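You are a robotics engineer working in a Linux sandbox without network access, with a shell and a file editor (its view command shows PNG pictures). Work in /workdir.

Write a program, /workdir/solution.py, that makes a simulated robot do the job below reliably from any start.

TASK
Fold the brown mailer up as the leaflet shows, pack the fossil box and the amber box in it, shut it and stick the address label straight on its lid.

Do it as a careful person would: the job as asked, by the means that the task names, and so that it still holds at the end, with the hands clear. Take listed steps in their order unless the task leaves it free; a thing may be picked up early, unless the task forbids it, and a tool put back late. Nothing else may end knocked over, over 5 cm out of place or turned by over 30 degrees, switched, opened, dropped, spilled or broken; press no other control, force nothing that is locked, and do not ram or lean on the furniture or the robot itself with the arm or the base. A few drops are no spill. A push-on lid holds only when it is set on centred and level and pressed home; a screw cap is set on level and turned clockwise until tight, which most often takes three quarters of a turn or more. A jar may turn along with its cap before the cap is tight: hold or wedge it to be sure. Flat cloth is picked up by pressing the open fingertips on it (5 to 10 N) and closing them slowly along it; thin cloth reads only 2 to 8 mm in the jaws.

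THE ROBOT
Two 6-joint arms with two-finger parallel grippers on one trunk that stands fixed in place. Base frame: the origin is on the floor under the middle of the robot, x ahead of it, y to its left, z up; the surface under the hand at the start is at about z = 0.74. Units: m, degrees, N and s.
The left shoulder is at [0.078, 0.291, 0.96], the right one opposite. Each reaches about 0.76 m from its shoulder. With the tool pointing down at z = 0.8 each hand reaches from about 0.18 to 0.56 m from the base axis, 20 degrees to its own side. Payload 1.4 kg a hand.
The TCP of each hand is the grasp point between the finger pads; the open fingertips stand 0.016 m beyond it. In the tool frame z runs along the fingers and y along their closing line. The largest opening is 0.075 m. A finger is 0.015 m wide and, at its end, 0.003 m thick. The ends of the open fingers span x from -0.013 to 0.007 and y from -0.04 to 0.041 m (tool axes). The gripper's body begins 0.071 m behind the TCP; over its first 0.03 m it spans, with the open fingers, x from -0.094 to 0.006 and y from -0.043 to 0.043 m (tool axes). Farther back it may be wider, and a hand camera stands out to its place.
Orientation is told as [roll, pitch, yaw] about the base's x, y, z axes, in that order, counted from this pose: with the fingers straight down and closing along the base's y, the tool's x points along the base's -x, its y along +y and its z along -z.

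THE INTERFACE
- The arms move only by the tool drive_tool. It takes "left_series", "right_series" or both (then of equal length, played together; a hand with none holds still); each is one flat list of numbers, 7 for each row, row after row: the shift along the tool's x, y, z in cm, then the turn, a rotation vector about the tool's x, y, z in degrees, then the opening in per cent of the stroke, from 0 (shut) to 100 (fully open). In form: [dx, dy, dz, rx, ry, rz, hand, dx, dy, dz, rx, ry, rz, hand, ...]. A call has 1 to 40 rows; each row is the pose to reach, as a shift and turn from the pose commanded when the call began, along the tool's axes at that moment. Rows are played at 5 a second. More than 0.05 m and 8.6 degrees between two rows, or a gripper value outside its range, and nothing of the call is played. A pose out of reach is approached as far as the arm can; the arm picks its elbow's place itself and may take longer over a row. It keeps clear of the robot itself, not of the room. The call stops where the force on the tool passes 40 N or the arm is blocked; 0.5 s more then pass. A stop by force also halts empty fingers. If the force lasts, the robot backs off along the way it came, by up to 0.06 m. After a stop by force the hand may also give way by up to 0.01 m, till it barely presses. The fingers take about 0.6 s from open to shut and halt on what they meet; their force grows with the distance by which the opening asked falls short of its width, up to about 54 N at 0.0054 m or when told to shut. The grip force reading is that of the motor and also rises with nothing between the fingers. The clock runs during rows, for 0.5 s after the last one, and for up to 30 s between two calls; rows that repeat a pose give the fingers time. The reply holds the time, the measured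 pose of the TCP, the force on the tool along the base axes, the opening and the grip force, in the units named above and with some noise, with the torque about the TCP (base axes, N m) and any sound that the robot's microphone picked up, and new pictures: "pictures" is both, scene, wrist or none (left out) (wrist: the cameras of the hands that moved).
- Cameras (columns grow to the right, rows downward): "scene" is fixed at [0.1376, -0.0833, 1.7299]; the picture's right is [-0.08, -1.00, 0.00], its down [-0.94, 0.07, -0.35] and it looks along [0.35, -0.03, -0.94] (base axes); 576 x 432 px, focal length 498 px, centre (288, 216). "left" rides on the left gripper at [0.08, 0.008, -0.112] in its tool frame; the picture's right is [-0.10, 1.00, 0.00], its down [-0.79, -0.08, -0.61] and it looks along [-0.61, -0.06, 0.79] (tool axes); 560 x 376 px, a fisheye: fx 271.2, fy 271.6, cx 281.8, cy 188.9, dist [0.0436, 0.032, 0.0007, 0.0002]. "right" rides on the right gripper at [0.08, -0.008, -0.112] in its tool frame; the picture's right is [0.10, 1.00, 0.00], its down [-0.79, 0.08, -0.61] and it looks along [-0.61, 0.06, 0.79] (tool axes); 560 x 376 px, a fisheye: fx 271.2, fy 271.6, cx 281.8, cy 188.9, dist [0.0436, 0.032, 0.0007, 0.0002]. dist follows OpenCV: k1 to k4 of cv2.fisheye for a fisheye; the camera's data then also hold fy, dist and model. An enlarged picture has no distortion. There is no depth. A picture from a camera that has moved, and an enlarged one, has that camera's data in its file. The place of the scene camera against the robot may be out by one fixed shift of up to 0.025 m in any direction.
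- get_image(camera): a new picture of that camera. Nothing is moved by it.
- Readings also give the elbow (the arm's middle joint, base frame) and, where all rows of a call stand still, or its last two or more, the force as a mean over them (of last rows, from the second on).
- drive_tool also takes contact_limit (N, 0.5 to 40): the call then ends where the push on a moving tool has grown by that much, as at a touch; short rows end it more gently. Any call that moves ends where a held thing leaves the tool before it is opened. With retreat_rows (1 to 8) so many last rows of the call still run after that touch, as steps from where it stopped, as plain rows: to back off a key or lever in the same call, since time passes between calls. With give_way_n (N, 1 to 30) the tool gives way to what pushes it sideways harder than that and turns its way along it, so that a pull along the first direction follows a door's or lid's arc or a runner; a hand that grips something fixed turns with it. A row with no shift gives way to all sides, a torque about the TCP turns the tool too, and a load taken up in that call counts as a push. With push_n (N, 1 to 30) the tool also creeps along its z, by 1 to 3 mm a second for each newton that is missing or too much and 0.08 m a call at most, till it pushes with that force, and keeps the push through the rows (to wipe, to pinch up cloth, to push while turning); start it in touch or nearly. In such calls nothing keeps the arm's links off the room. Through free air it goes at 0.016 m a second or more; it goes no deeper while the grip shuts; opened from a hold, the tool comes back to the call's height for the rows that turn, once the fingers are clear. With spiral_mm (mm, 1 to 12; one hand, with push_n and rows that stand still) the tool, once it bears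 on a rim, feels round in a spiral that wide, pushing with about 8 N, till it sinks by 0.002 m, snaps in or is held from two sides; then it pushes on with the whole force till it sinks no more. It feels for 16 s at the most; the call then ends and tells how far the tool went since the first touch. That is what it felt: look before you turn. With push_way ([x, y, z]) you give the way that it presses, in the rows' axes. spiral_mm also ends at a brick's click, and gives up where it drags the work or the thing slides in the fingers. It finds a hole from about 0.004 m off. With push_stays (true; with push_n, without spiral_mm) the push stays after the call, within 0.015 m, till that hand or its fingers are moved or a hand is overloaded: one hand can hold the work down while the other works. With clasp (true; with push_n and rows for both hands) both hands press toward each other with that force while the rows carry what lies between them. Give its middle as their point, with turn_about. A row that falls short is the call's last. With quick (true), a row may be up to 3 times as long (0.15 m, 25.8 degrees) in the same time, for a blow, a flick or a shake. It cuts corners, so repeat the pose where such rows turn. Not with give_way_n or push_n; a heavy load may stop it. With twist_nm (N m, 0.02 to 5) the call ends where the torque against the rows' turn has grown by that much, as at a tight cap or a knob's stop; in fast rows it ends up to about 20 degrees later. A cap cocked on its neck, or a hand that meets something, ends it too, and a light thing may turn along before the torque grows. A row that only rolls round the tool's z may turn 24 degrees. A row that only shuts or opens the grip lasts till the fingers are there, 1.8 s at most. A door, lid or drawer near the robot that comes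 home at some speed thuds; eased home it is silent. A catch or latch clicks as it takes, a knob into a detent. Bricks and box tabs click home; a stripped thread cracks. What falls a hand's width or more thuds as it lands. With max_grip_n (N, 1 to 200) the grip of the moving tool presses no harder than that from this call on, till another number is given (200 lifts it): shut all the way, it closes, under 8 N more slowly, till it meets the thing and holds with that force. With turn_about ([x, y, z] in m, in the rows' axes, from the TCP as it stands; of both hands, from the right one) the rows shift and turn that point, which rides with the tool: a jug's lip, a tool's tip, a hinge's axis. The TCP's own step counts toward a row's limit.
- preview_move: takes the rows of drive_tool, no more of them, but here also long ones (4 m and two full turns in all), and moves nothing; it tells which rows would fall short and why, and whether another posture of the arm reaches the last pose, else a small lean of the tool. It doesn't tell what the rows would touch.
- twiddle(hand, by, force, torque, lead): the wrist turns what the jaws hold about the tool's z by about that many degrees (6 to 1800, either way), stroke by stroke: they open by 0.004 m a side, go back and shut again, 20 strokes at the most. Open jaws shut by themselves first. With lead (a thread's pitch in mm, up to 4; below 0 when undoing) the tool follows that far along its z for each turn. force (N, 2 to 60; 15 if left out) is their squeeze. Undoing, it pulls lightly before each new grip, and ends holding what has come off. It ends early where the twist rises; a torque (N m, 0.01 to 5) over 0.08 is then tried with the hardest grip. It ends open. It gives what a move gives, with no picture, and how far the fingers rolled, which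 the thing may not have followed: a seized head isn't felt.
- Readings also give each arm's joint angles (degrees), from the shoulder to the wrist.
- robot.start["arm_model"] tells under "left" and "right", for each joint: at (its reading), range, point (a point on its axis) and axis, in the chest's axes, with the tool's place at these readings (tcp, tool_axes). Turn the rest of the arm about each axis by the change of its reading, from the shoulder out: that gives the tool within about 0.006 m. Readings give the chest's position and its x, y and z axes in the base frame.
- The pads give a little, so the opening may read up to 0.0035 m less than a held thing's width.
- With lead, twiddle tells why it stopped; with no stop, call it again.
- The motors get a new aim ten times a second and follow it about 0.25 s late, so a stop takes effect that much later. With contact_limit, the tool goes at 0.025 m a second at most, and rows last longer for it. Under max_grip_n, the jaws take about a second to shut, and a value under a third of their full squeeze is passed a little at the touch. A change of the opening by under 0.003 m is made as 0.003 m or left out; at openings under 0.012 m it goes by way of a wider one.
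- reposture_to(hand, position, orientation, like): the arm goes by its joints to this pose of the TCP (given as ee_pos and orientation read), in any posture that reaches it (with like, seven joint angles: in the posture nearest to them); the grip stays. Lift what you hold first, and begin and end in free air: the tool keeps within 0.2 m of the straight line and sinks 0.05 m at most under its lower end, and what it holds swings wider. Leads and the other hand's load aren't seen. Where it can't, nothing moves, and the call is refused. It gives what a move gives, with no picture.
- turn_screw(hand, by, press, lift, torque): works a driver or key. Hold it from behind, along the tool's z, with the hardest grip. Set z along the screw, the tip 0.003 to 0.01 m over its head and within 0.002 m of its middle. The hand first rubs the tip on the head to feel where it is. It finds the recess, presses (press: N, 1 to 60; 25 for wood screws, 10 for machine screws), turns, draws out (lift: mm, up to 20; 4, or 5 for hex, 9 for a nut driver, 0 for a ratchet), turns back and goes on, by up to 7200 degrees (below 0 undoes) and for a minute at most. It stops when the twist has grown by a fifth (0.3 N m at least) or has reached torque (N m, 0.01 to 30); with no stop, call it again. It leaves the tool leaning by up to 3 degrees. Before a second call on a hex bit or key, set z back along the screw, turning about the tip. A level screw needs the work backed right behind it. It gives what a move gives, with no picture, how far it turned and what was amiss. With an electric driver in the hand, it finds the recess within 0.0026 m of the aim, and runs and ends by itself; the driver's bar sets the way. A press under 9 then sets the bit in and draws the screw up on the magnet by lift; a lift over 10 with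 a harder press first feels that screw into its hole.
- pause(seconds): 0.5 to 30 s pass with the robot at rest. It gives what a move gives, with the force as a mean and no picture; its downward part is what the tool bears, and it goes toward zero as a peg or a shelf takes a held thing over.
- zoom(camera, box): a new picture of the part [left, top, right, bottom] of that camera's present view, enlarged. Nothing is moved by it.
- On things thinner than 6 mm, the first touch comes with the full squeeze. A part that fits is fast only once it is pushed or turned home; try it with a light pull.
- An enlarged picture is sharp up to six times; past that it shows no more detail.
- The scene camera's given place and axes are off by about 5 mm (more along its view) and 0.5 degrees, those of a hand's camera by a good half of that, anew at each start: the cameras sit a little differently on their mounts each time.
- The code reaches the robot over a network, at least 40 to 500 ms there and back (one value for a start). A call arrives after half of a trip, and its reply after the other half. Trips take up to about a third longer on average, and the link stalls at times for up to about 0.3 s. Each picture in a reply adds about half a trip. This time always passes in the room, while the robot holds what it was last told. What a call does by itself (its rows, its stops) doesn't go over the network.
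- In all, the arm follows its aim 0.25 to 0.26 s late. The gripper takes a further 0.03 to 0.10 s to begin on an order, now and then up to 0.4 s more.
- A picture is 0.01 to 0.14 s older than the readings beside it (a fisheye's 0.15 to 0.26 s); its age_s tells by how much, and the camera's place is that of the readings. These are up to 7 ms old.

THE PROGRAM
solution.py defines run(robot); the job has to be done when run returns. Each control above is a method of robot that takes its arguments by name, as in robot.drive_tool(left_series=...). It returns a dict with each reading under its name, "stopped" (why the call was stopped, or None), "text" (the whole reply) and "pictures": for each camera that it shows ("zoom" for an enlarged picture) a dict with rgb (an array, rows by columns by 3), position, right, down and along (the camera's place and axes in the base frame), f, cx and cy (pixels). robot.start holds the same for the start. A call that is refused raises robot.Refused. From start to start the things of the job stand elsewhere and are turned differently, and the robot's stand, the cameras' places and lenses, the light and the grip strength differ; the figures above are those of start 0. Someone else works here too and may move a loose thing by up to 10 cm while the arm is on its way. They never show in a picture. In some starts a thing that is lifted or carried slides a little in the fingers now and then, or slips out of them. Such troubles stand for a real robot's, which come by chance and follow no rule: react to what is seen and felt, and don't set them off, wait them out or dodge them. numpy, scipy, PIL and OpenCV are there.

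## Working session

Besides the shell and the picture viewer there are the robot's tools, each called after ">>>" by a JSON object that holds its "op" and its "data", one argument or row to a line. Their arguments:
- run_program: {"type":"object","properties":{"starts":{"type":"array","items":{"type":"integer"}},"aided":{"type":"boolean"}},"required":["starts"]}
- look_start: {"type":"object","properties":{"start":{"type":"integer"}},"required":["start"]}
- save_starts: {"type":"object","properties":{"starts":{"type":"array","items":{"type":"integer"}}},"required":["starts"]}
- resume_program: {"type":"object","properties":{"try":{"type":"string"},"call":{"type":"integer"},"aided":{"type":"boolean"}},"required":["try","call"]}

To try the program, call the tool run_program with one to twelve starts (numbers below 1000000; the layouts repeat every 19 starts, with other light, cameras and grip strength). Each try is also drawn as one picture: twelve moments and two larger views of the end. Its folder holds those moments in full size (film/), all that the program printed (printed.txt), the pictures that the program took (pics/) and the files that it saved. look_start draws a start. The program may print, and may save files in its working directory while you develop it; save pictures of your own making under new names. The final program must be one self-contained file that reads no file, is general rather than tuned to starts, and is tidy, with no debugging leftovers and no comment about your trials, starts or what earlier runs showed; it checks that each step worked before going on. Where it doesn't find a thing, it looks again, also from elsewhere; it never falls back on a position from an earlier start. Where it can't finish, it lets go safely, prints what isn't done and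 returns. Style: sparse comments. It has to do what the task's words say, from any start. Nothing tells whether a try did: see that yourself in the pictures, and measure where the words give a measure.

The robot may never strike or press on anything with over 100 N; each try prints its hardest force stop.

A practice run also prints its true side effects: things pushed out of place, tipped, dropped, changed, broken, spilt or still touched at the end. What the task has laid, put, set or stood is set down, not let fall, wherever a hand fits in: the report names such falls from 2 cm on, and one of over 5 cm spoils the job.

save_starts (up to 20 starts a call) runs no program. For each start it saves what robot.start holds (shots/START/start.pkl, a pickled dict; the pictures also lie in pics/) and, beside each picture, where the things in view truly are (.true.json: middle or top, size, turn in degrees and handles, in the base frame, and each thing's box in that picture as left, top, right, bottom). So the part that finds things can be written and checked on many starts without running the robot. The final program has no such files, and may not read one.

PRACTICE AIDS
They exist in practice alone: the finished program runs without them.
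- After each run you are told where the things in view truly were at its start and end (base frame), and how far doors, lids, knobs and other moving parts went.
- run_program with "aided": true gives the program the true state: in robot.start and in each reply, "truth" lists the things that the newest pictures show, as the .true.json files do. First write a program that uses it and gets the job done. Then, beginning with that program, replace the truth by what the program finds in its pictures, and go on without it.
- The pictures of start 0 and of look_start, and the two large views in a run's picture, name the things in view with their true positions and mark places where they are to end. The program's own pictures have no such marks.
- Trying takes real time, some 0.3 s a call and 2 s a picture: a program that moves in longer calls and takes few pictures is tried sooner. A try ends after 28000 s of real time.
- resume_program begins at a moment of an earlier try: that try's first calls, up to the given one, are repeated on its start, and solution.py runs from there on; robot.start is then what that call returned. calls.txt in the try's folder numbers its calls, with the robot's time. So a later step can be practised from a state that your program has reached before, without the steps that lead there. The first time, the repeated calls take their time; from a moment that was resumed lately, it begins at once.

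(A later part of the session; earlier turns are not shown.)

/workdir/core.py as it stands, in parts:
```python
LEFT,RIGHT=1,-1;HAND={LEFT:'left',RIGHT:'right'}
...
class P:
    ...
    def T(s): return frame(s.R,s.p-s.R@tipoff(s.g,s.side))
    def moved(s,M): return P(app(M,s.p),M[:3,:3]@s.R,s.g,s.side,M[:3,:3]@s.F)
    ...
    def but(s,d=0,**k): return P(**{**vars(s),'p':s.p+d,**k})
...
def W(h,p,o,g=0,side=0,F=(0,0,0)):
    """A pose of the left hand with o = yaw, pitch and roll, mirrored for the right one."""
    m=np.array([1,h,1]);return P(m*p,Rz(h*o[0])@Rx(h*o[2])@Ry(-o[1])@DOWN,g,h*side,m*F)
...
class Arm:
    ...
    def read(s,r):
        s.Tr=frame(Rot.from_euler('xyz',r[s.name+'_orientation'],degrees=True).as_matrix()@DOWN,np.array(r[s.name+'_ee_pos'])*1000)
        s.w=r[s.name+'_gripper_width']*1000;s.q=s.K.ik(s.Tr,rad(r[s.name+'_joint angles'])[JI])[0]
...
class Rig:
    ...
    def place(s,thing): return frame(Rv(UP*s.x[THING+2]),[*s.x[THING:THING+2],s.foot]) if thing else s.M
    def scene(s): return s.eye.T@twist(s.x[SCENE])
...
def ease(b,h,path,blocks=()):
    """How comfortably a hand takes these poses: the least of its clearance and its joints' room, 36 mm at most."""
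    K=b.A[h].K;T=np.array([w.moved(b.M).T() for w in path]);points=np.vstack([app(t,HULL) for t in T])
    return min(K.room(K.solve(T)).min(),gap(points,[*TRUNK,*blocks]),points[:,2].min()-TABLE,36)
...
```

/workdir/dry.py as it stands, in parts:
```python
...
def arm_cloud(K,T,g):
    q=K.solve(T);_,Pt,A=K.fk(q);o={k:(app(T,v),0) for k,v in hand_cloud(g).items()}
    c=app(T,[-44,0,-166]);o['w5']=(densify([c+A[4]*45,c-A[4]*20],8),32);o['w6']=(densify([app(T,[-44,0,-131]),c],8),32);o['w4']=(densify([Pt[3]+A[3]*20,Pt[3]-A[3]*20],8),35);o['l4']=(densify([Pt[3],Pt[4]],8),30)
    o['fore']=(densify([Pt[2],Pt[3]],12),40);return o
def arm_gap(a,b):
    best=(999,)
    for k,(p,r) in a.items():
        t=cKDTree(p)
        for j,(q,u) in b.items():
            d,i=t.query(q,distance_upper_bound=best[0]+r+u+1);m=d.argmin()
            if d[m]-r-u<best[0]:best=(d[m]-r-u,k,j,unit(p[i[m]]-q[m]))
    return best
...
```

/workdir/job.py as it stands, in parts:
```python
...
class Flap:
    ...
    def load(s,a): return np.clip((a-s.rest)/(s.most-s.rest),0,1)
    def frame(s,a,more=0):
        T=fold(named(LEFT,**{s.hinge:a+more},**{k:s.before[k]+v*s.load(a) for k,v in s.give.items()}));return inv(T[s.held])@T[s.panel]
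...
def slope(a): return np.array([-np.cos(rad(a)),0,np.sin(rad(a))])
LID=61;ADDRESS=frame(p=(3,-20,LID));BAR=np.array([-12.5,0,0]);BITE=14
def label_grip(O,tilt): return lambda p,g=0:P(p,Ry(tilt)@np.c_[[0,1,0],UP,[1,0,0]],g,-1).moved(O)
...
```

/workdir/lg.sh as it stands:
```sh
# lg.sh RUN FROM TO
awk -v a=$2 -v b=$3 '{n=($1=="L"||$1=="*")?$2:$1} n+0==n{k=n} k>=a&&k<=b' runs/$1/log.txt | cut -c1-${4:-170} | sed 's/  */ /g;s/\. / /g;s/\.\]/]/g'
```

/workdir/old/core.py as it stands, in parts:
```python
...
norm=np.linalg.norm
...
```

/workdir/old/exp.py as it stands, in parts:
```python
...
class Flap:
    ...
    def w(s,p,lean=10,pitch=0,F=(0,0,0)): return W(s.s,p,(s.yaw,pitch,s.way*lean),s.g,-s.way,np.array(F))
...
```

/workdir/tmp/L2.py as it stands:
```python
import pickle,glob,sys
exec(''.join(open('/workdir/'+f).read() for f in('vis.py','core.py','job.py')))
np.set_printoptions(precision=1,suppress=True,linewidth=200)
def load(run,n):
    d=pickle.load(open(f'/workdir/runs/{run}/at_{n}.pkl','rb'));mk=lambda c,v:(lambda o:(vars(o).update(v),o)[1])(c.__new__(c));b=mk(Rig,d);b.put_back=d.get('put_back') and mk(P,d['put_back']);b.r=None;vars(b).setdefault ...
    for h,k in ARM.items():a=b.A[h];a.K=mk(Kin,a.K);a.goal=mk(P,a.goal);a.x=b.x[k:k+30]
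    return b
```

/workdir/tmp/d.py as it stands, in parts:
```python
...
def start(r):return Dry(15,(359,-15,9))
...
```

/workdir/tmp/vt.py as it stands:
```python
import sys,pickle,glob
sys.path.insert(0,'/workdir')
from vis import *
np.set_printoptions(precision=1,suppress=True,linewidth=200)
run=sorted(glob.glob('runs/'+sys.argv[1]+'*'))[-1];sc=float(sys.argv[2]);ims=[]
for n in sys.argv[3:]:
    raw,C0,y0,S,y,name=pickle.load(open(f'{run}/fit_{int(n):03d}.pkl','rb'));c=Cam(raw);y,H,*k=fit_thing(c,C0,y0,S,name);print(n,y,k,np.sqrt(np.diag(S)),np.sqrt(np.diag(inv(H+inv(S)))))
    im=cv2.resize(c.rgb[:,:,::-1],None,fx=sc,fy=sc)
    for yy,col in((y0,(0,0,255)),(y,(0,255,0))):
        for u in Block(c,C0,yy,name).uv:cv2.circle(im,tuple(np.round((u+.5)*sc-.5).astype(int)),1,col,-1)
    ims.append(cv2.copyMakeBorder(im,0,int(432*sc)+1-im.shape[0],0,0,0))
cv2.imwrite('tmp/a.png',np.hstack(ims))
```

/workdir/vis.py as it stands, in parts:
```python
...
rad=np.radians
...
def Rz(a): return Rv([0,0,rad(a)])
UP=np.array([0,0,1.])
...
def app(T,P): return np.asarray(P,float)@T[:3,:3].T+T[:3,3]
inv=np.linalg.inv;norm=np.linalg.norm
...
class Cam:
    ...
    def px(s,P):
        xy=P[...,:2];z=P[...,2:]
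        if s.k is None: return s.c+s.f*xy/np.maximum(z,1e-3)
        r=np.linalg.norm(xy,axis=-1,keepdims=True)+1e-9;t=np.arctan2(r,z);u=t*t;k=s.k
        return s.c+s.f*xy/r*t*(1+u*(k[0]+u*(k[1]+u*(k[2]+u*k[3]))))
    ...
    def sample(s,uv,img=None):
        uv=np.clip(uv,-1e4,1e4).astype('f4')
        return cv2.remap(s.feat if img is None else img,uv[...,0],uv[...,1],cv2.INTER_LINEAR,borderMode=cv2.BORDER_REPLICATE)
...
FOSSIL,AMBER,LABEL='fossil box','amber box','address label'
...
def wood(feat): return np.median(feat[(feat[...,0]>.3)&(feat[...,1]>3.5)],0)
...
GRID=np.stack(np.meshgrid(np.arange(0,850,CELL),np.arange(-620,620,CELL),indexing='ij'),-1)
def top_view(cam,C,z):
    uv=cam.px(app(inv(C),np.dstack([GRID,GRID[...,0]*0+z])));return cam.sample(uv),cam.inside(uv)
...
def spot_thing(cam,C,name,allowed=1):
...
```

```bash
cd /workdir && bash lg.sh 093_start22 441 475 150; echo; bash lg.sh 093_start210 487 530 150
```

```text
 L 441 scene 225/0.57 [408 55 30] err [-4.1 -4.5 -0.5] lid=97 tuck=87 wingL=94 wingR=96
* 441 shutting the lid ok [408 55 30] lid=97 tuck=87 wingL=94 wingR=96
* STAGE 9 call 441 t 1298.2 label_lid
 L 443 scene FAILED 19/0.09 address label [ 516 -341 -55] err [ -8 -21 -20] 
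 444 from_above<find r [-230 -277 260] err [ 0.7 0.1 -0.6] F [-0.2 0 0.4] w 74.9
 L 446 right FAILED 8/0.28 address label [612 -68 -50] err [ 88 252 -15] tip [0 0 0] 
 447 from_above<find r [-153 -323 260] err [2.2 0.5 3.4] F [-0.1 -0.3 -1.2] w 74.9
 L 449 right 33/0.61 address label [ 518 -325 54] err [-6.4 -4.8 88.8] tip [ 0.4 -0.7 0.8] 
 451 take_label<loud r [-136 -400 123] err [-0.4 -2.4 -0.2] F [ 0.2 0.4 -0.1] w 59.8
 L 452 right FAILED 7/0.08 address label [ 518 -325 54] err [-6.4 -4.8 88.8] tip [0 0 0] 
 L 453 right FAILED 9/0.11 address label [ 518 -325 54] err [-6.4 -4.8 88.8] tip [0 0 0] 
* TROUBLE 453 sticking the label on : the address label is not where it was ['<lambda>', 'take_label']
 L 455 scene 232/0.56 [407 56 30] err [-4.8 -4.4 -0.6] 
 L 457 scene FAILED 17/0.08 address label [ 516 -341 -55] err [ -8 -21 -20] 
 458 from_above<find r [-229 -278 260] err [ 1.8 0.8 -2.2] F [-0.7 -0 1.5] w 74.6
 L 460 right FAILED 7/0.24 address label [609 -68 -50] err [ 85 252 -15] tip [0 0 0] 
 461 from_above<find r [-152 -323 260] err [ 2 2.1 -0 ] F [-0.4 -0.4 0.1] w 74.6
 L 463 right 23/0.43 address label [ 518 -325 54] err [-5.7 -4.6 88.9] tip [ 0 -0.5 0.3] 
 465 take_label<loud r [-135 -400 123] err [0.7 0.6 1 ] F [-0.2 -0.1 -0.1] w 59.8
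 L 466 right FAILED 10/0.12 address label [ 518 -325 54] err [-5.7 -4.6 88.9] tip [0 0 0] 
 L 467 right FAILED 7/0.08 address label [ 518 -325 54] err [-5.7 -4.6 88.9] tip [0 0 0] 
* TROUBLE 467 sticking the label on : the address label is not where it was ['<lambda>', 'take_label']
 L 469 scene 239/0.57 [407 55 31] err [-4.9 -5.4 -0.5] 
 L 471 scene FAILED 18/0.08 address label [ 516 -341 -55] err [ -8 -21 -20] 
 472 from_above<find r [-229 -276 260] err [ 1.1 1.5 -2.2] F [-0.5 -0.2 1.3] w 74.6
 L 474 right FAILED 4/0.15 address label [621 -56 -50] err [ 97 264 -15] tip [0 0 0] 
 475 from_above<find r [-152 -322 260] err [ 2 1.7 -0.8] F [-0.4 -0.3 0.4] w 74.6

 L 487 scene 188/0.54 [402 17 29] err [-12.6 3.2 0.5] lid=93 tuck=88 wingL=89 wingR=93
* 487 shutting the lid ok [402 17 29] lid=93 tuck=88 wingL=89 wingR=93
* STAGE 9 call 487 t 1432.7 label_lid
 L 489 scene 127/0.95 address label [ 456 -300 34] err [-11.9 6.1 -0.3] 
 490 take_label<loud r [-151 -306 123] err [ 0.6 -3.6 0.3] F [-0.3 0.5 0.1] w 60.4
 L 491 right 42/0.52 address label [ 456 -301 34] err [-12.3 5.4 -0.3] tip [-0.1 0.4 -0.2] 
 492 take_label<loud r [-151 -306 67] err [-1.1 1.4 -0.4] F [ 0.8 -0.1 -0.5] w 60.4
 L 493 right 42/0.50 address label [ 456 -301 34] err [-12.2 5.3 -0.3] tip [ 0.3 -0.2 0.3] 
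 494 take_label<loud r [-135 -305 68] err [ 3.1 -3.3 2.3] F [-1.5 0.3 0.3] w 60.4
 L 495 right 28/0.30 address label [ 456 -300 34] err [-11.9 6 -0.3] tip [-1.9 -0.2 -1.5] 
 496 take_label<loud r [-131 -304 80] err [-0.7 -0 -1.5] F [-0 0 0.3] w 0.4
 497 take_label<loud r [-126 -304 176] err [-0.9 0.7 -2.8] F [-0.3 -0.1 0.7] w 0.4
 498 press_down<hold_lid l [ 32 68 101] err [-1.4 2.2 -2.8] F [ 0.1 -0 0.6] w 0.0
 L 499 left 157/0.48 [402 16 30] err [-12.7 2.3 0.5] tip [0.8 0.3 0.6] 
 500 press_down<hold_lid l [32 68 78] err [-0.9 1.7 -2.5] F [0 0.2 0.7] w 0.0
 501 press_down<hold_lid l [32 68 63] err [-1 0.4 -0.4] F [ 0.1 -0.1 -0 ] w 0.0
 502 bear<press_down l [32 68 61] err [-1 0.7 -0.4] F [ 0.1 -0.2 -12.1] w 0.0
 503 lay_label<loud r [ -0 -20 166] err [-1.6 -0.7 -3.4] F [-0.5 -0.1 0.8] w 0.4
 L 504 right 125/0.52 [403 17 30] err - tip [-1.1 -3.6 0.4] 
 505 lay_label<loud r [ -0 -20 118] err [ 2 -0.2 2.1] F [-0.3 0 -0.1] w 0.4
 L 506 right 128/0.48 [401 17 29] err - tip [ 0.5 -2.8 -2.1] 
 507 lay_label<loud r [-17 -20 69] err [ 0.5 -0.1 0.5] F [-0 0 -0.1] w 0.4
 508 lay_label<loud r [-17 -20 69] err [-6.2 -1.3 -5.8] F [ 1 0.3 -0.1] w 15.2
 509 lay_label<loud r [-57 -20 94] err [-18.2 0 -16.1] F [-1.9 -0.4 1.9] w 15.2
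 L 512 scene 165/0.53 [402 17 29] err - 
 513 label_on_lid<said r [ 38 -20 121] err [-1 3.2 2.3] F [ 0.4 -0.4 -0.8] w 40.3
 L 514 right 144/0.52 [403 16 29] err - tip [-0.4 3.6 0.6] 
 L 515 right 24/0.32 address label [414 2 30] err [19.1 19.8 0.9] tip [ 0 -0 -0.1] 
* 515 sticking the label on NOT OK [403 16 29] 
 L 518 scene 61/0.45 address label [ 462 -274 34] err [ 66.5 -255.7 4.7] 
 519 take_label<loud r [-130 -285 123] err [-1.3 -1.6 -0.1] F [ 1.4 0.4 -0.7] w 60.0
 L 520 right 39/0.49 address label [ 463 -272 34] err [ 67.7 -254.2 4.8] tip [-0.8 -1 -0.5] 
 521 take_label<loud r [-128 -284 67] err [0.7 3.3 0.4] F [-0.9 -0.6 0.3] w 60.0
 L 522 right 32/0.38 address label [ 463 -272 34] err [ 67.5 -254.2 4.9] tip [ 0.1 -1.6 0.7] 
 523 take_label<loud r [-112 -283 68] err [-2.4 3.3 -2.3] F [ 0.6 -0.3 0.1] w 60.0
 L 524 right 40/0.44 address label [ 463 -272 34] err [ 68.1 -254.1 4.9] tip [-5.3 -4.8 -4.8] 
 525 take_label<loud r [-109 -282 80] err [-10.8 3.6 -17.2] F [ 1 -0 2.8] w 7.2
 TEXT ['stopped in row 6 (right hand): the held thing left the tool; the commanded pose is now the measured one']
 529 take_label<loud r [-104 -282 176] err [ 0.9 -0.3 1.3] F [-0.4 -0 -0.1] w 0.0
 530 press_down<hold_lid l [ 32 68 101] err [-0.8 1.8 -1.8] F [ 0 -0.3 0.1] w 0.0
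```

```bash
cd /workdir && ls runs/093_start210/pics | awk -F_ '$1>=488 && $1<=520' | grep png | tr '\n' ' '; grep -h "lay_label" runs/093_*/log.txt | grep -v plan | awk '{$1=$1};1' | cut -c1-110 | awk 'NR%5>=3||NR%5==0' | sed 's/lay_label<loud//' | head -30
```

```text
491_right.png 495_zoom.png 497_left.png 505_left.png 507_zoom.png 511_zoom.png 512_right.png 515_left.png 496  r [-17. -20. 69.] err [1. 1.7 2.4] F [ 0.4 -0.1 -0.6] w 0.2
497  r [-17. -20. 69.] err [-0.1 0.7 -0.7] F [-0.4 -0.3 0.5] w 12.5
498  r [-57. -20. 94.] err [-17.1 2.3 -14.4] F [-0.9 -0.6 0.7] w 12.5
491  r [-17. -20. 69.] err [ 0.7 -0.2 1.7] F [ 1.1 0.4 -1.4] w 0.4
492  r [-17. -20. 69.] err [-1.8 0.2 -1.1] F [ 0.8 0.1 -0.6] w 12.9
493  r [-57. -20. 94.] err [-17.3 0.1 -13.7] F [-0.2 0.3 -0.2] w 12.9
507  r [-17. -20. 69.] err [ 0.5 -0.1 0.5] F [-0. 0. -0.1] w 0.4
508  r [-17. -20. 69.] err [-6.2 -1.3 -5.8] F [ 1. 0.3 -0.1] w 15.2
509  r [-57. -20. 94.] err [-18.2 0. -16.1] F [-1.9 -0.4 1.9] w 15.2
539  r [-17. -20. 69.] err [ 0.7 -1.6 -0.2] F [-0.5 0.1 0.5] w 0.0
540  r [-17. -20. 69.] err [ 0.3 -1.2 -0.3] F [-0.3 0.1 0.2] w 15.2
541  r [-57. -20. 94.] err [-15.7 -0.3 -14. ] F [-1.9 -0.3 1.5] w 15.2
571  r [-17. -20. 69.] err [-1.3 1. 0.4] F [ 1.5 0.2 -1.4] w 0.0
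572  r [-17. -20. 69.] err [1. 0.6 1. ] F [-0.2 -0.1 0.1] w 12.9
573  r [-57. -20. 94.] err [-18.5 -1.4 -15.7] F [-0.8 0.2 0.7] w 12.9
457  r [-17. -20. 69.] err [ 0.4 -0.3 0.7] F [ 0.3 0.1 -0.4] w 0.2
458  r [-17. -20. 69.] err [-0.2 -0.8 -0.2] F [ 0.4 0.2 -0.3] w 12.2
459  r [-57. -20. 94.] err [-15.1 -0.7 -13.7] F [-1.8 -0.1 1.2] w 15.2
472  r [-17. -20. 69.] err [ 0.6 -0.7 2. ] F [ 1.1 0.5 -1.2] w 0.3
473  r [-17. -20. 69.] err [ 2.6 -0.1 3.5] F [ 0.4 0.2 -0.8] w 13.0
474  r [-57. -20. 94.] err [-20.8 -1.3 -18.8] F [-1.2 -0.2 1.6] w 13.0
498  r [-17. -20. 69.] err [2.6 0.1 3.4] F [ 0.1 0.1 -0.5] w 0.0
499  r [-17. -20. 69.] err [ 0.9 -1.1 0.9] F [ 0.1 0.2 -0.3] w 13.9
500  r [-57. -20. 94.] err [-17.5 -1.7 -15. ] F [-0.4 0.3 0.1] w 13.9
544  r [-17. -20. 69.] err [ 0.5 -0.6 2.4] F [ 2.1 0.7 -2.3] w 0.3
545  r [-17. -20. 69.] err [-1.4 -0.8 -0.5] F [ 1.3 0.4 -1.1] w 12.2
546  r [-57. -20. 94.] err [-17.4 -0.1 -14.4] F [-0.9 0. 0.7] w 12.2
471  r [-17. -20. 69.] err [ 2.3 -0.3 2.1] F [-0.5 -0. 0.1] w 0.0
472  r [-17. -20. 69.] err [1.9 1.2 0.5] F [-1.3 -0.5 1.1] w 12.5
473  r [-57. -20. 94.] err [-14.3 -3.4 -14. ] F [-1.4 0.5 0.8] w 12.5
```

```bash
cd /workdir && cat > tmp/vr.py <<'E'
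# vr.py ncols scale RUN:N ... raw pictures of fits
import sys,pickle,cv2,numpy as np
nc,sc=int(sys.argv[1]),float(sys.argv[2]);ims=[]
for a in sys.argv[3:]:
    r,n=a.split(':');raw=pickle.load(open(f"runs/{r.replace('_','_start')}/fit_{int(n):03d}.pkl",'rb'))[0]
    im=cv2.resize(raw['rgb'][:,:,::-1],(int(560*sc),int(376*sc)));cv2.putText(im,a,(5,15),0,.5,(0,255,255),1);ims.append(im)
ims+=[0*ims[0]]*(-len(ims)%nc);cv2.imwrite('tmp/a.png',np.vstack([np.hstack(ims[i:i+nc]) for i in range(0,len(ims),nc)]))
E
python3 tmp/vr.py 3 1 093_210:495 093_210:506 093_210:514 093_22:443 093_22:449 093_22:452
```

```text
(no output)
```

View /workdir/tmp/a.png

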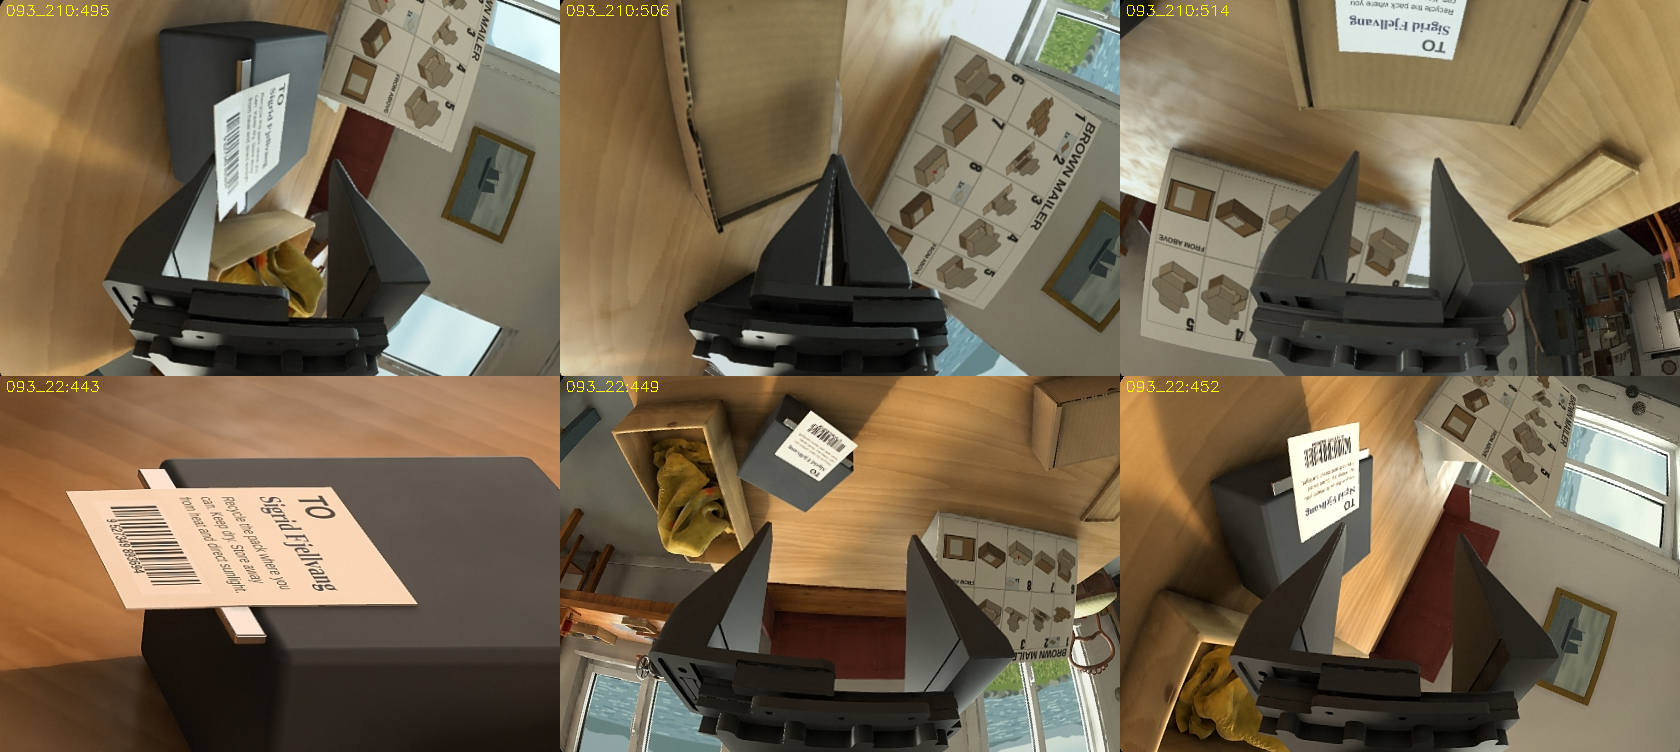

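```bash
cd /workdir && python3 tmp/vt.py 093_start210 1 518 522; ls runs/093_start210 | grep -v -E "^(at|fit)_" ; cat runs/093_start210/printed.txt | head; bash lg.sh 093_start200 473 530 150 | grep -v "^ L"
```

```text
518 [ 20.3  13.2  -5.3   5.5 -10.1 -12.4  -0. ] [np.int64(61), np.float64(0.45185185185185184)] [47.8 33.5 13.8  5.   8.8 19.3  0.5] [13.9 10.9  6.3  1.6  2.   1.5  0.5]
522 [-0.5 -0.1 -0.1  2.3 -0.3 -1.8  0. ] [np.int64(32), np.float64(0.3764705882352941)] [5.3 5.6 5.7 5.5 5.5 5.2 0.5] [2.9 3.1 5.3 3.5 3.8 3.6 0.5]
calls.txt
film
film.png
log.txt
pics
printed.txt
solution.py
* 473 shutting the lid ok [427 79 29] lid=98 tuck=88 wingL=92 wingR=92
* STAGE 9 call 473 t 1445.0 label_lid
* INJECT no scene view of address label
 475 from_above<find r [-252 -293 260] err [1.2 0.8 3.6] F [ 0.3 -0.5 -2 ] w 75.0
 479 take_label<loud r [-215 -244 120] err [ 0.9 -1.3 -1.4] F [-3.1 0.7 3.6] w 60.0
 481 take_label<loud r [-213 -243 64] err [-1.9 1.3 0.1] F [ 3.9 -0.7 -4.7] w 60.0
 483 take_label<loud r [-199 -250 65] err [-0.2 -0.1 -0.8] F [-1.1 0.2 1.5] w 60.0
 485 take_label<loud r [-192 -254 83] err [ 1.2 -1.9 1 ] F [-1.2 0.6 1.1] w 0.2
 486 take_label<loud r [-187 -256 178] err [ 1.9 -0.3 3.8] F [ 1.1 -0.3 -1.5] w 0.2
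 487 press_down<hold_lid l [ 32 68 101] err [-1.7 0.6 -2.8] F [0.1 0.8 1.2] w 0.0
 489 press_down<hold_lid l [32 68 78] err [-1.5 0.8 -0 ] F [ 0.2 -0.5 -0.4] w 0.0
 490 press_down<hold_lid l [32 68 63] err [-1.6 1.1 -0.3] F [ 0.2 -0.6 -0.4] w 0.0
 491 bear<press_down l [32 68 61] err [0 0.9 1.2] F [ 0 -1.1 -13.1] w 0.0
 492 lay_label<loud r [ -0 -20 166] err [1.2 2.3 5.7] F [ 1.1 0.1 -1.4] w 0.2
 494 lay_label<loud r [ -0 -20 118] err [-1.8 4 -0.4] F [ 0.3 -0.6 -0.1] w 0.2
 496 lay_label<loud r [-17 -20 69] err [1 1.7 2.4] F [ 0.4 -0.1 -0.6] w 0.2
 497 lay_label<loud r [-17 -20 69] err [-0.1 0.7 -0.7] F [-0.4 -0.3 0.5] w 12.5
 498 lay_label<loud r [-57 -20 94] err [-17.1 2.3 -14.4] F [-0.9 -0.6 0.7] w 12.5
* INJECT no scene view of address label
 504 from_above<find r [-251 -292 260] err [2.7 1.1 2.9] F [-0.1 -0.5 -1.3] w 74.9
 507 from_above<find r [-173 -336 260] err [2.1 0.8 1.9] F [-0.2 -0.3 -0.6] w 74.9
* TROUBLE 509 sticking the label on : [390 70 929] is out of reach for the right arm ['<lambda>', 'take_label', 'find', 'from_above', 'swing', 'go
* INJECT no scene view of address label
 513 from_above<find r [-252 -293 260] err [1.7 1.7 2.2] F [-0 -0.5 -1.1] w 74.7
 516 from_above<find r [-173 -337 260] err [2.7 1.6 3.4] F [-0.2 -0.5 -1.2] w 74.7
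* TROUBLE 518 sticking the label on : [390 70 929] is out of reach for the right arm ['<lambda>', 'take_label', 'find', 'from_above', 'swing', 'go
* END 520 Unfinished('sticking the label on') [('rest', 1065), ('label_lid', 983), ('attempt', 1057), ('attempt', 624)]
* truth 
```

View /workdir/tmp/a.png

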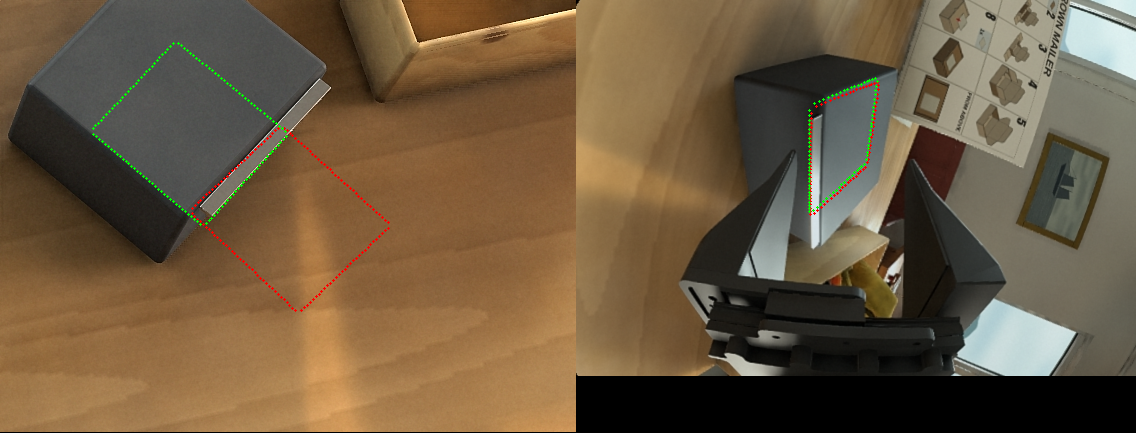

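```bash
cd /workdir && L=""; for s in 210 214 215 218 225 209 226 200; do n=$(grep -A1 "lay_label<loud r.* 118\.\]" runs/093_start$s/log.txt | grep "^ L" | head -1 | awk '{print $2}'); L="$L 093_$s:$n"; done; echo $L; python3 - $L <<'E'
import sys,pickle,cv2,numpy as np
ims=[]
for a in sys.argv[1:]:
    r,n=a.split(':');raw=pickle.load(open(f"runs/{r.replace('_','_start')}/fit_{int(n):03d}.pkl",'rb'))[0]
    im=cv2.resize(raw['rgb'][20:300,220:340,::-1],None,fx=2,fy=2);cv2.putText(im,a,(5,15),0,.5,(0,255,255),1);ims.append(im)
cv2.imwrite('tmp/a.png',np.hstack(ims))
E
```

```text
093_210:506 093_214:456 093_215:471 093_218:497 093_225:543 093_209:490 093_226:470 093_200:495
```

View /workdir/tmp/a.png

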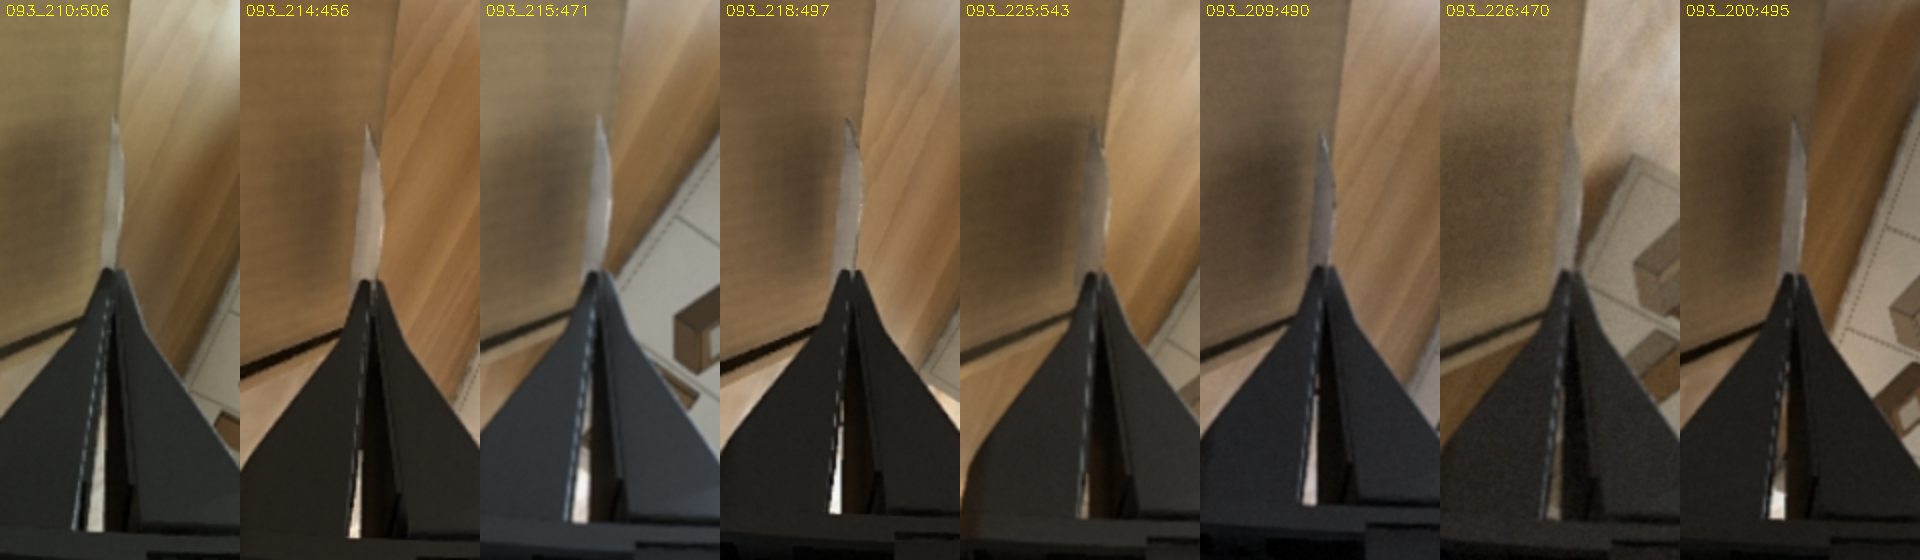

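```bash
cd /workdir && cat dry.py | cut -c1-260 | head -40; cat tmp/reh.py | cut -c1-260; cat ed.py; grep -h "REFUSED" runs/0[6-9]*/log.txt | cut -c1-200 | sort | uniq -c | sort -rn | head
```

```text
# offline run of the steps with ideal arms: arm-arm gap on commanded poses, card clearance
from scipy.spatial import cKDTree
OUT=np.array([(4,16),(-6,16),(-9,14.4),(-17,5.6),(-28,-10),(-60,-28),(-95,-40),(-95,-55),(4,-55),(4,16)],float)
_f=np.vstack([densify(OUT,6),[(x,z) for x in range(-92,4,10) for z in range(-52,16,10) if cv2.pointPolygonTest(OUT.astype('f4'),(x,z),False)>0]])
def boxpts(x,y,z,st=12):
    G=np.stack(np.meshgrid(*[np.linspace(a,b,int(abs(b-a)/st)+2) for a,b in(x,y,z)]),-1).reshape(-1,3)
    return G[np.any([(G[:,i]==v) for i,r in enumerate((x,y,z)) for v in r],0)]
BODY=np.vstack([boxpts((-94,6),(-43,43),(-101,-55))]);MOTOR=boxpts((-76,-12),(-32,32),(-131,-101))
CAMERA=np.vstack([boxpts((0,75),(-6,6),(-122,-108)),boxpts((72,98),(-22,22),(-128,-100))])
def hand_cloud(g):
    F=np.vstack([np.c_[_f[:,0],s*(g/2+t*(3+(16-_f[:,1])*.3)),_f[:,1]] for s in(1,-1) for t in(0,1)])
    return {'tip':F[F[:,2]>4],'fing':F[F[:,2]<=4],'body':BODY,'motor':MOTOR,'cam':CAMERA}
def arm_cloud(K,T,g):
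    q=K.solve(T);_,Pt,A=K.fk(q);o={k:(app(T,v),0) for k,v in hand_cloud(g).items()}
    c=app(T,[-44,0,-166]);o['w5']=(densify([c+A[4]*45,c-A[4]*20],8),32);o['w6']=(densify([app(T,[-44,0,-131]),c],8),32);o['w4']=(densify([Pt[3]+A[3]*20,Pt[3]-A[3]*20],8),35);o['l4']=(densify([Pt[3],Pt[4]],8),30)
    o['fore']=(densify([Pt[2],Pt[3]],12),40);return o
def arm_gap(a,b):
    best=(999,)
    for k,(p,r) in a.items():
        t=cKDTree(p)
        for j,(q,u) in b.items():
            d,i=t.query(q,distance_upper_bound=best[0]+r+u+1);m=d.argmin()
            if d[m]-r-u<best[0]:best=(d[m]-r-u,k,j,unit(p[i[m]]-q[m]))
    return best
class Dry(Rig):
    def __init__(s,b):
        vars(s).update(vars(b));s.rec=[];s.r=type('R',(),dict(Refused=KeyError,pause=lambda **k:0))
    def play(s,rows,**k):
        f=sys._getframe(1)
        while f.f_code.co_name in('move','swing','go','<lambda>','play'):f=f.f_back
        for i in range(len(next(iter(rows.values())))):
            for h,R in rows.items():s.A[h].cmd,s.A[h].goal=R[i]
            s.rec.append((f.f_code.co_name+'<'+f.f_back.f_code.co_name,list(rows),[(s.A[h].cmd,s.A[h].goal.g) for h in HAND],s.now(next(iter(rows))).p,[s.A[h].goal for h in HAND]))
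        for h in rows:a=s.A[h];a.q=a.qd;a.Tr=a.K.fk(a.q)[0];a.w=a.goal.g or 3
    def look(s,*a):return 1
    survey=check_pinch=look
    def report(s,limit=75):
        worst={}
        for tag,hands,cmd,p,goals in s.rec:
            if norm(cmd[0][0][:3,3]-cmd[1][0][:3,3])>400:continue
exec(open('tmp/L2.py').read())
b=load('090_start34',sorted(int(f.split('at_')[1][:-4]) for f in glob.glob('runs/090_start34/at_*'))[-8]);b.parked={h:parking(h,a.K,b.eye.T[:3,3]) for h,a in b.A.items()}
b.places={n:frame(Rz(10),[484,263,745]) for n in SIZE}
find=lambda b,t:1;find_mailer=lambda b:1;Rehearsal.anchor=lambda *a:1
for name,f in dict(take=lambda t:take_box(t,FOSSIL),put=put_box,shut=lambda t:shut(t,1),lab=take_label,lay=lay_label,on=label_on_lid,sm=smooth_label,wd=lambda t:withdraw(t,1),carry=lambda t:carry(t,1,t.x[:3]+[20,20,.1]),slide=lambda t:slide(t,t.x[:3]+[40,20,.1
    t=Rehearsal(b);f(t);print(name,[len(v) for v in t.poses.values()],end='; ')
def edit(f,*pairs):
    s=open('/workdir/'+f).read()
    for a,b in pairs:
        if isinstance(a,tuple):i=s.index(a[0]);s=s[:i]+b+s[s.index(a[1],i+1):];continue
        assert s.count(a)==1,(s.count(a),a)
        s=s.replace(a,b)
    open('/workdir/'+f,'w').write(s)
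      1    REFUSED row 1 steps farther than a row can; nothing moved
```

```bash
cd /workdir && cat > tmp/lh.py <<'E'
exec(open('tmp/L2.py').read());exec(open('dry.py').read())
b=load('093_start210',487);tilt=48
grip=label_grip(ADDRESS,tilt);w=grip(np.array([37.5-50,0,0])+11*slope(tilt),14)
def cl(h,w):return arm_cloud(b.A[h].K,w.moved(b.M).T(),w.g)
for place in((402,17,29),(420,70,29),(400,0,10)):
    b.x[:3]=place[0],place[1],rad(place[2]);R=cl(RIGHT,w);print(place,'right room',ease(b,RIGHT,[w]).round())
    for p,o in(((32,68),(0,0,-42)),((30,5),(0,0,-42)),((30,5),(-90,40,0)),((30,5),(-90,30,10)),((30,5),(-90,25,20)),((30,5),(-90,40,15)),((30,5),(-60,30,-15)),((30,5),(-75,35,0)),((30,5),(-90,20,0)),((30,5),(-110,30,0))):
        l=W(LEFT,(*p,LID),o);print('  ',p,o,[x if isinstance(x,str) else np.round(x) for x in arm_gap(cl(LEFT,l),R)[:3]],ease(b,LEFT,[l,l.but(UP*50)]).round())
E
python3 tmp/lh.py
```

```text
Traceback (most recent call last):
  File "/workdir/tmp/lh.py", line 6, in <module>
    b.x[:3]=place[0],place[1],rad(place[2]);R=cl(RIGHT,w);print(place,'right room',ease(b,RIGHT,[w]).round())
                                                                                   ^^^^^^^^^^^^^^^^^^^^^^^
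AttributeError: 'int' object has no attribute 'round'
```

```bash
cd /workdir && sed -i 's/ease(b,RIGHT,\[w\]).round()/round(ease(b,RIGHT,[w]))/;s/ease(b,LEFT,\[l,l.but(UP\*50)\]).round()/round(ease(b,LEFT,[l,l.but(UP*50)]))/;s/np.round(x)/round(x)/' tmp/lh.py && python3 tmp/lh.py
```

```text
(402, 17, 29) right room 36
   (32, 68) (0, 0, -42) [51, 'cam', 'cam'] 36
   (30, 5) (0, 0, -42) [3, 'cam', 'cam'] 36
   (30, 5) (-90, 40, 0) [18, 'body', 'body'] 36
   (30, 5) (-90, 30, 10) [3, 'body', 'body'] 36
   (30, 5) (-90, 25, 20) [1, 'body', 'fing'] 36
   (30, 5) (-90, 40, 15) [2, 'body', 'body'] 36
   (30, 5) (-60, 30, -15) [36, 'fing', 'tip'] 36
   (30, 5) (-75, 35, 0) [18, 'body', 'body'] 36
   (30, 5) (-90, 20, 0) [14, 'body', 'body'] 36
   (30, 5) (-110, 30, 0) [9, 'body', 'body'] 36
(420, 70, 29) right room 36
   (32, 68) (0, 0, -42) [51, 'cam', 'cam'] 36
   (30, 5) (0, 0, -42) [3, 'cam', 'cam'] 36
   (30, 5) (-90, 40, 0) [18, 'body', 'body'] 36
   (30, 5) (-90, 30, 10) [3, 'body', 'body'] 36
   (30, 5) (-90, 25, 20) [1, 'body', 'fing'] 36
   (30, 5) (-90, 40, 15) [2, 'body', 'body'] 36
   (30, 5) (-60, 30, -15) [36, 'fing', 'tip'] 36
   (30, 5) (-75, 35, 0) [18, 'body', 'body'] 36
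   (30, 5) (-90, 20, 0) [14, 'body', 'body'] 36
   (30, 5) (-110, 30, 0) [9, 'body', 'body'] 36
(400, 0, 10) right room 3
   (32, 68) (0, 0, -42) [51, 'cam', 'cam'] 36
   (30, 5) (0, 0, -42) [3, 'cam', 'cam'] 36
   (30, 5) (-90, 40, 0) [18, 'body', 'body'] 36
   (30, 5) (-90, 30, 10) [3, 'body', 'body'] 36
   (30, 5) (-90, 25, 20) [1, 'body', 'fing'] 36
   (30, 5) (-90, 40, 15) [2, 'body', 'body'] 36
   (30, 5) (-60, 30, -15) [36, 'fing', 'tip'] 36
   (30, 5) (-75, 35, 0) [18, 'body', 'body'] 36
   (30, 5) (-90, 20, 0) [14, 'body', 'body'] 36
   (30, 5) (-110, 30, 0) [9, 'body', 'body'] 36
```

```bash
cd /workdir && cp vis.py core.py job.py old/ 2>/dev/null; mkdir -p old/v093 && cp vis.py core.py job.py old/v093/ && cat > tmp/ls.py <<'E'
exec(open('tmp/L2.py').read())
import json,os
rows=[]
for d in sorted(glob.glob('shots/*'),key=lambda d:int(d[6:])):
    st=pickle.load(open(d+'/start.pkl','rb'));cam=Cam(st['pictures']['scene'])
    t=json.load(open(glob.glob(d+'/pics/*scene.true.json')[0]));t={x['name']:x for x in (t['things'] if isinstance(t,dict) else t)}
    if LABEL not in t:print(d,'no label');continue
    c=np.array(t[LABEL]['centre'])*1000;yaw=t[LABEL]['yaw']+90
    m=np.array(t['brown mailer']['centre'][:2])*1000
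    allowed=(abs(GRID-(460,-215))<(260,325)).all(-1)&(norm(GRID-m,axis=-1)>120)
    s,x,y,a=spot_thing(cam,cam.T,LABEL,allowed)
    O=frame(Rz(a),[x,y,815]);tb=wood(top_view(cam,cam.T,815)[0][top_view(cam,cam.T,815)[1]])
    f=lambda P:np.percentile(cam.sample(cam.px(app(inv(cam.T)@O,P))[None])[0],70,axis=0)
    lab=f([(u,v,0) for u in range(-25,26,5) for v in range(-25,26,5)]);fd=f([(u,v,0) for u in range(55,90,5) for v in range(-35,36,5)])
    rows.append((int(d[6:]),s,x-c[0],y-c[1],(a-yaw+180)%360-180,lab[1]-tb[1],fd[1]-tb[1],lab[0]/tb[0],fd[0]/tb[0]))
R=np.array(rows);np.set_printoptions(precision=2)
print(np.percentile(R[:,1:],[0,3,10,50,90,97,100],axis=0));print(R[(abs(R[:,4])>7)|(R[:,1]<.6)])
E
python3 tmp/ls.py
```

```text
[[   0.46 -138.    -57.    -19.      0.16   -1.1    -0.26   -0.31]
 [   0.53  -68.2   -42.56   -6.      0.41   -0.76   -0.1    -0.3 ]
 [   0.65  -15.2    -7.     -4.      0.47   -0.57   -0.02   -0.26]
 [   0.92   -4.      7.      1.      0.59   -0.43    0.1    -0.06]
 [   1.22   25.6   103.6    50.8     0.67   -0.31    0.2     0.11]
 [   1.29   93.9   166.34   63.52    0.73   -0.2     0.24    0.22]
 [   1.33  213.    216.     74.      0.76   -0.15    0.28    0.33]]
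[[   4.      0.54  105.    138.     58.      0.63   -0.3     0.16    0.15]
 [   7.      0.5    28.     15.     48.      0.16   -1.1     0.17    0.21]
 [  10.      0.6    41.     86.     49.      0.53   -0.39    0.05   -0.  ]
 [  16.      0.82   39.     87.     27.      0.5    -0.85    0.07    0.13]
 [ 208.      0.73 -120.    -57.     54.      0.5    -0.51    0.02    0.02]
 [ 210.      0.59   -6.     19.    -19.      0.56   -0.38    0.2     0.04]
 [ 211.      0.72 -138.    -41.     41.      0.43   -0.57    0.17    0.23]
 [ 212.      0.9   -50.    216.     65.      0.52   -0.49    0.13    0.11]
 [ 213.      0.46  213.    102.     63.      0.55   -0.2     0.02   -0.05]
 [ 214.      0.77  -25.    151.     50.      0.52   -0.57    0.25    0.33]
 [ 215.      0.69   25.    110.     34.      0.51   -0.44   -0.16   -0.24]
 [ 216.      0.82  -11.    210.     43.      0.45   -0.5    -0.03   -0.07]
 [ 217.      0.79   90.    -47.     74.      0.39   -0.73   -0.07   -0.08]
 [ 218.      0.68   14.     53.     15.      0.73   -0.15    0.13    0.02]
 [ 219.      0.9   -16.    131.     54.      0.42   -0.65    0.02    0.01]
 [ 222.      0.66    3.     50.     37.      0.49   -0.39    0.18    0.18]
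 [ 235.      0.58    1.      9.     48.      0.58   -0.4     0.09   -0.02]]
```

```bash
cd /workdir && for d in runs/08[0-9]* runs/09*; do echo -n "$(basename $d | sed 's/_start/_/'):$(ls $d/pics 2>/dev/null | grep scene.png | head -3 | cut -c1-3 | tr '\n' ',') "; done; echo; cat runs/093_start22/pics/$(ls runs/093_start22/pics | grep scene.json | head -1) | head -c 600
```

```text
080_0:000,003,028, 080_1:000,002,026, 080_12:000,003,028, 080_16:000,003,033, 080_3:000,003,148, 080_4:000,003,032, 080_6:000,003,031, 080_9:000,003,028, 081_15:000,003,127, 082_0:000,003,028, 082_1:000,002,026, 082_10:000,003,027, 082_14:000,003,031, 082_16:000,003,033, 082_17:000,003,027, 082_3:000,003,149, 082_4:000,003,032, 082_6:000,003,032, 082_9:000,003,029, 083_0:519,521,522, 084_0:520,522,523, 085_14:492,494,495, 086_16:488,490,491, 087_1:000,002,069, 088_1:000,002,208, 089_20:000,003,028, 089_21:000,003,033, 089_22:000,003,028, 089_23:000,003,032, 089_24:000,003,028, 089_25:000,003,032, 089_26:000,003,032, 089_27:000,003,028, 089_28:000,003,027, 089_29:000,003,028, 089_30:000,003,107, 089_36:000,003,032, 090_22:000,003,028, 090_23:000,003,032, 090_26:000,003,032, 090_31:000,003,028, 090_32:000,003,029, 090_33:000,003,029, 090_34:000,003,032, 090_35:000,003,028, 090_37:000,003,033, 090_38:000,003,028, 090_46:000,003,032, 090_49:000,003,103, 093_200:000,003,017, 093_209:000,003,017, 093_210:000,003,017, 093_211:000,003,017, 093_214:000,003,017, 093_215:000,003,017, 093_218:000,003,017, 093_22:000,002,016, 093_221:000,002,016, 093_225:000,003,017, 093_226:000,003,017, 093_227:000,003,017, 
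{"position": [0.0088, -0.6955, 1.1448], "right": [0.8143, -0.5804, 0.0], "down": [-0.1914, -0.2685, -0.9441], "along": [0.5479, 0.7688, -0.3297], "f": 593.5, "cx": 288.0, "cy": 216.0, "age_s": 0.032}
```

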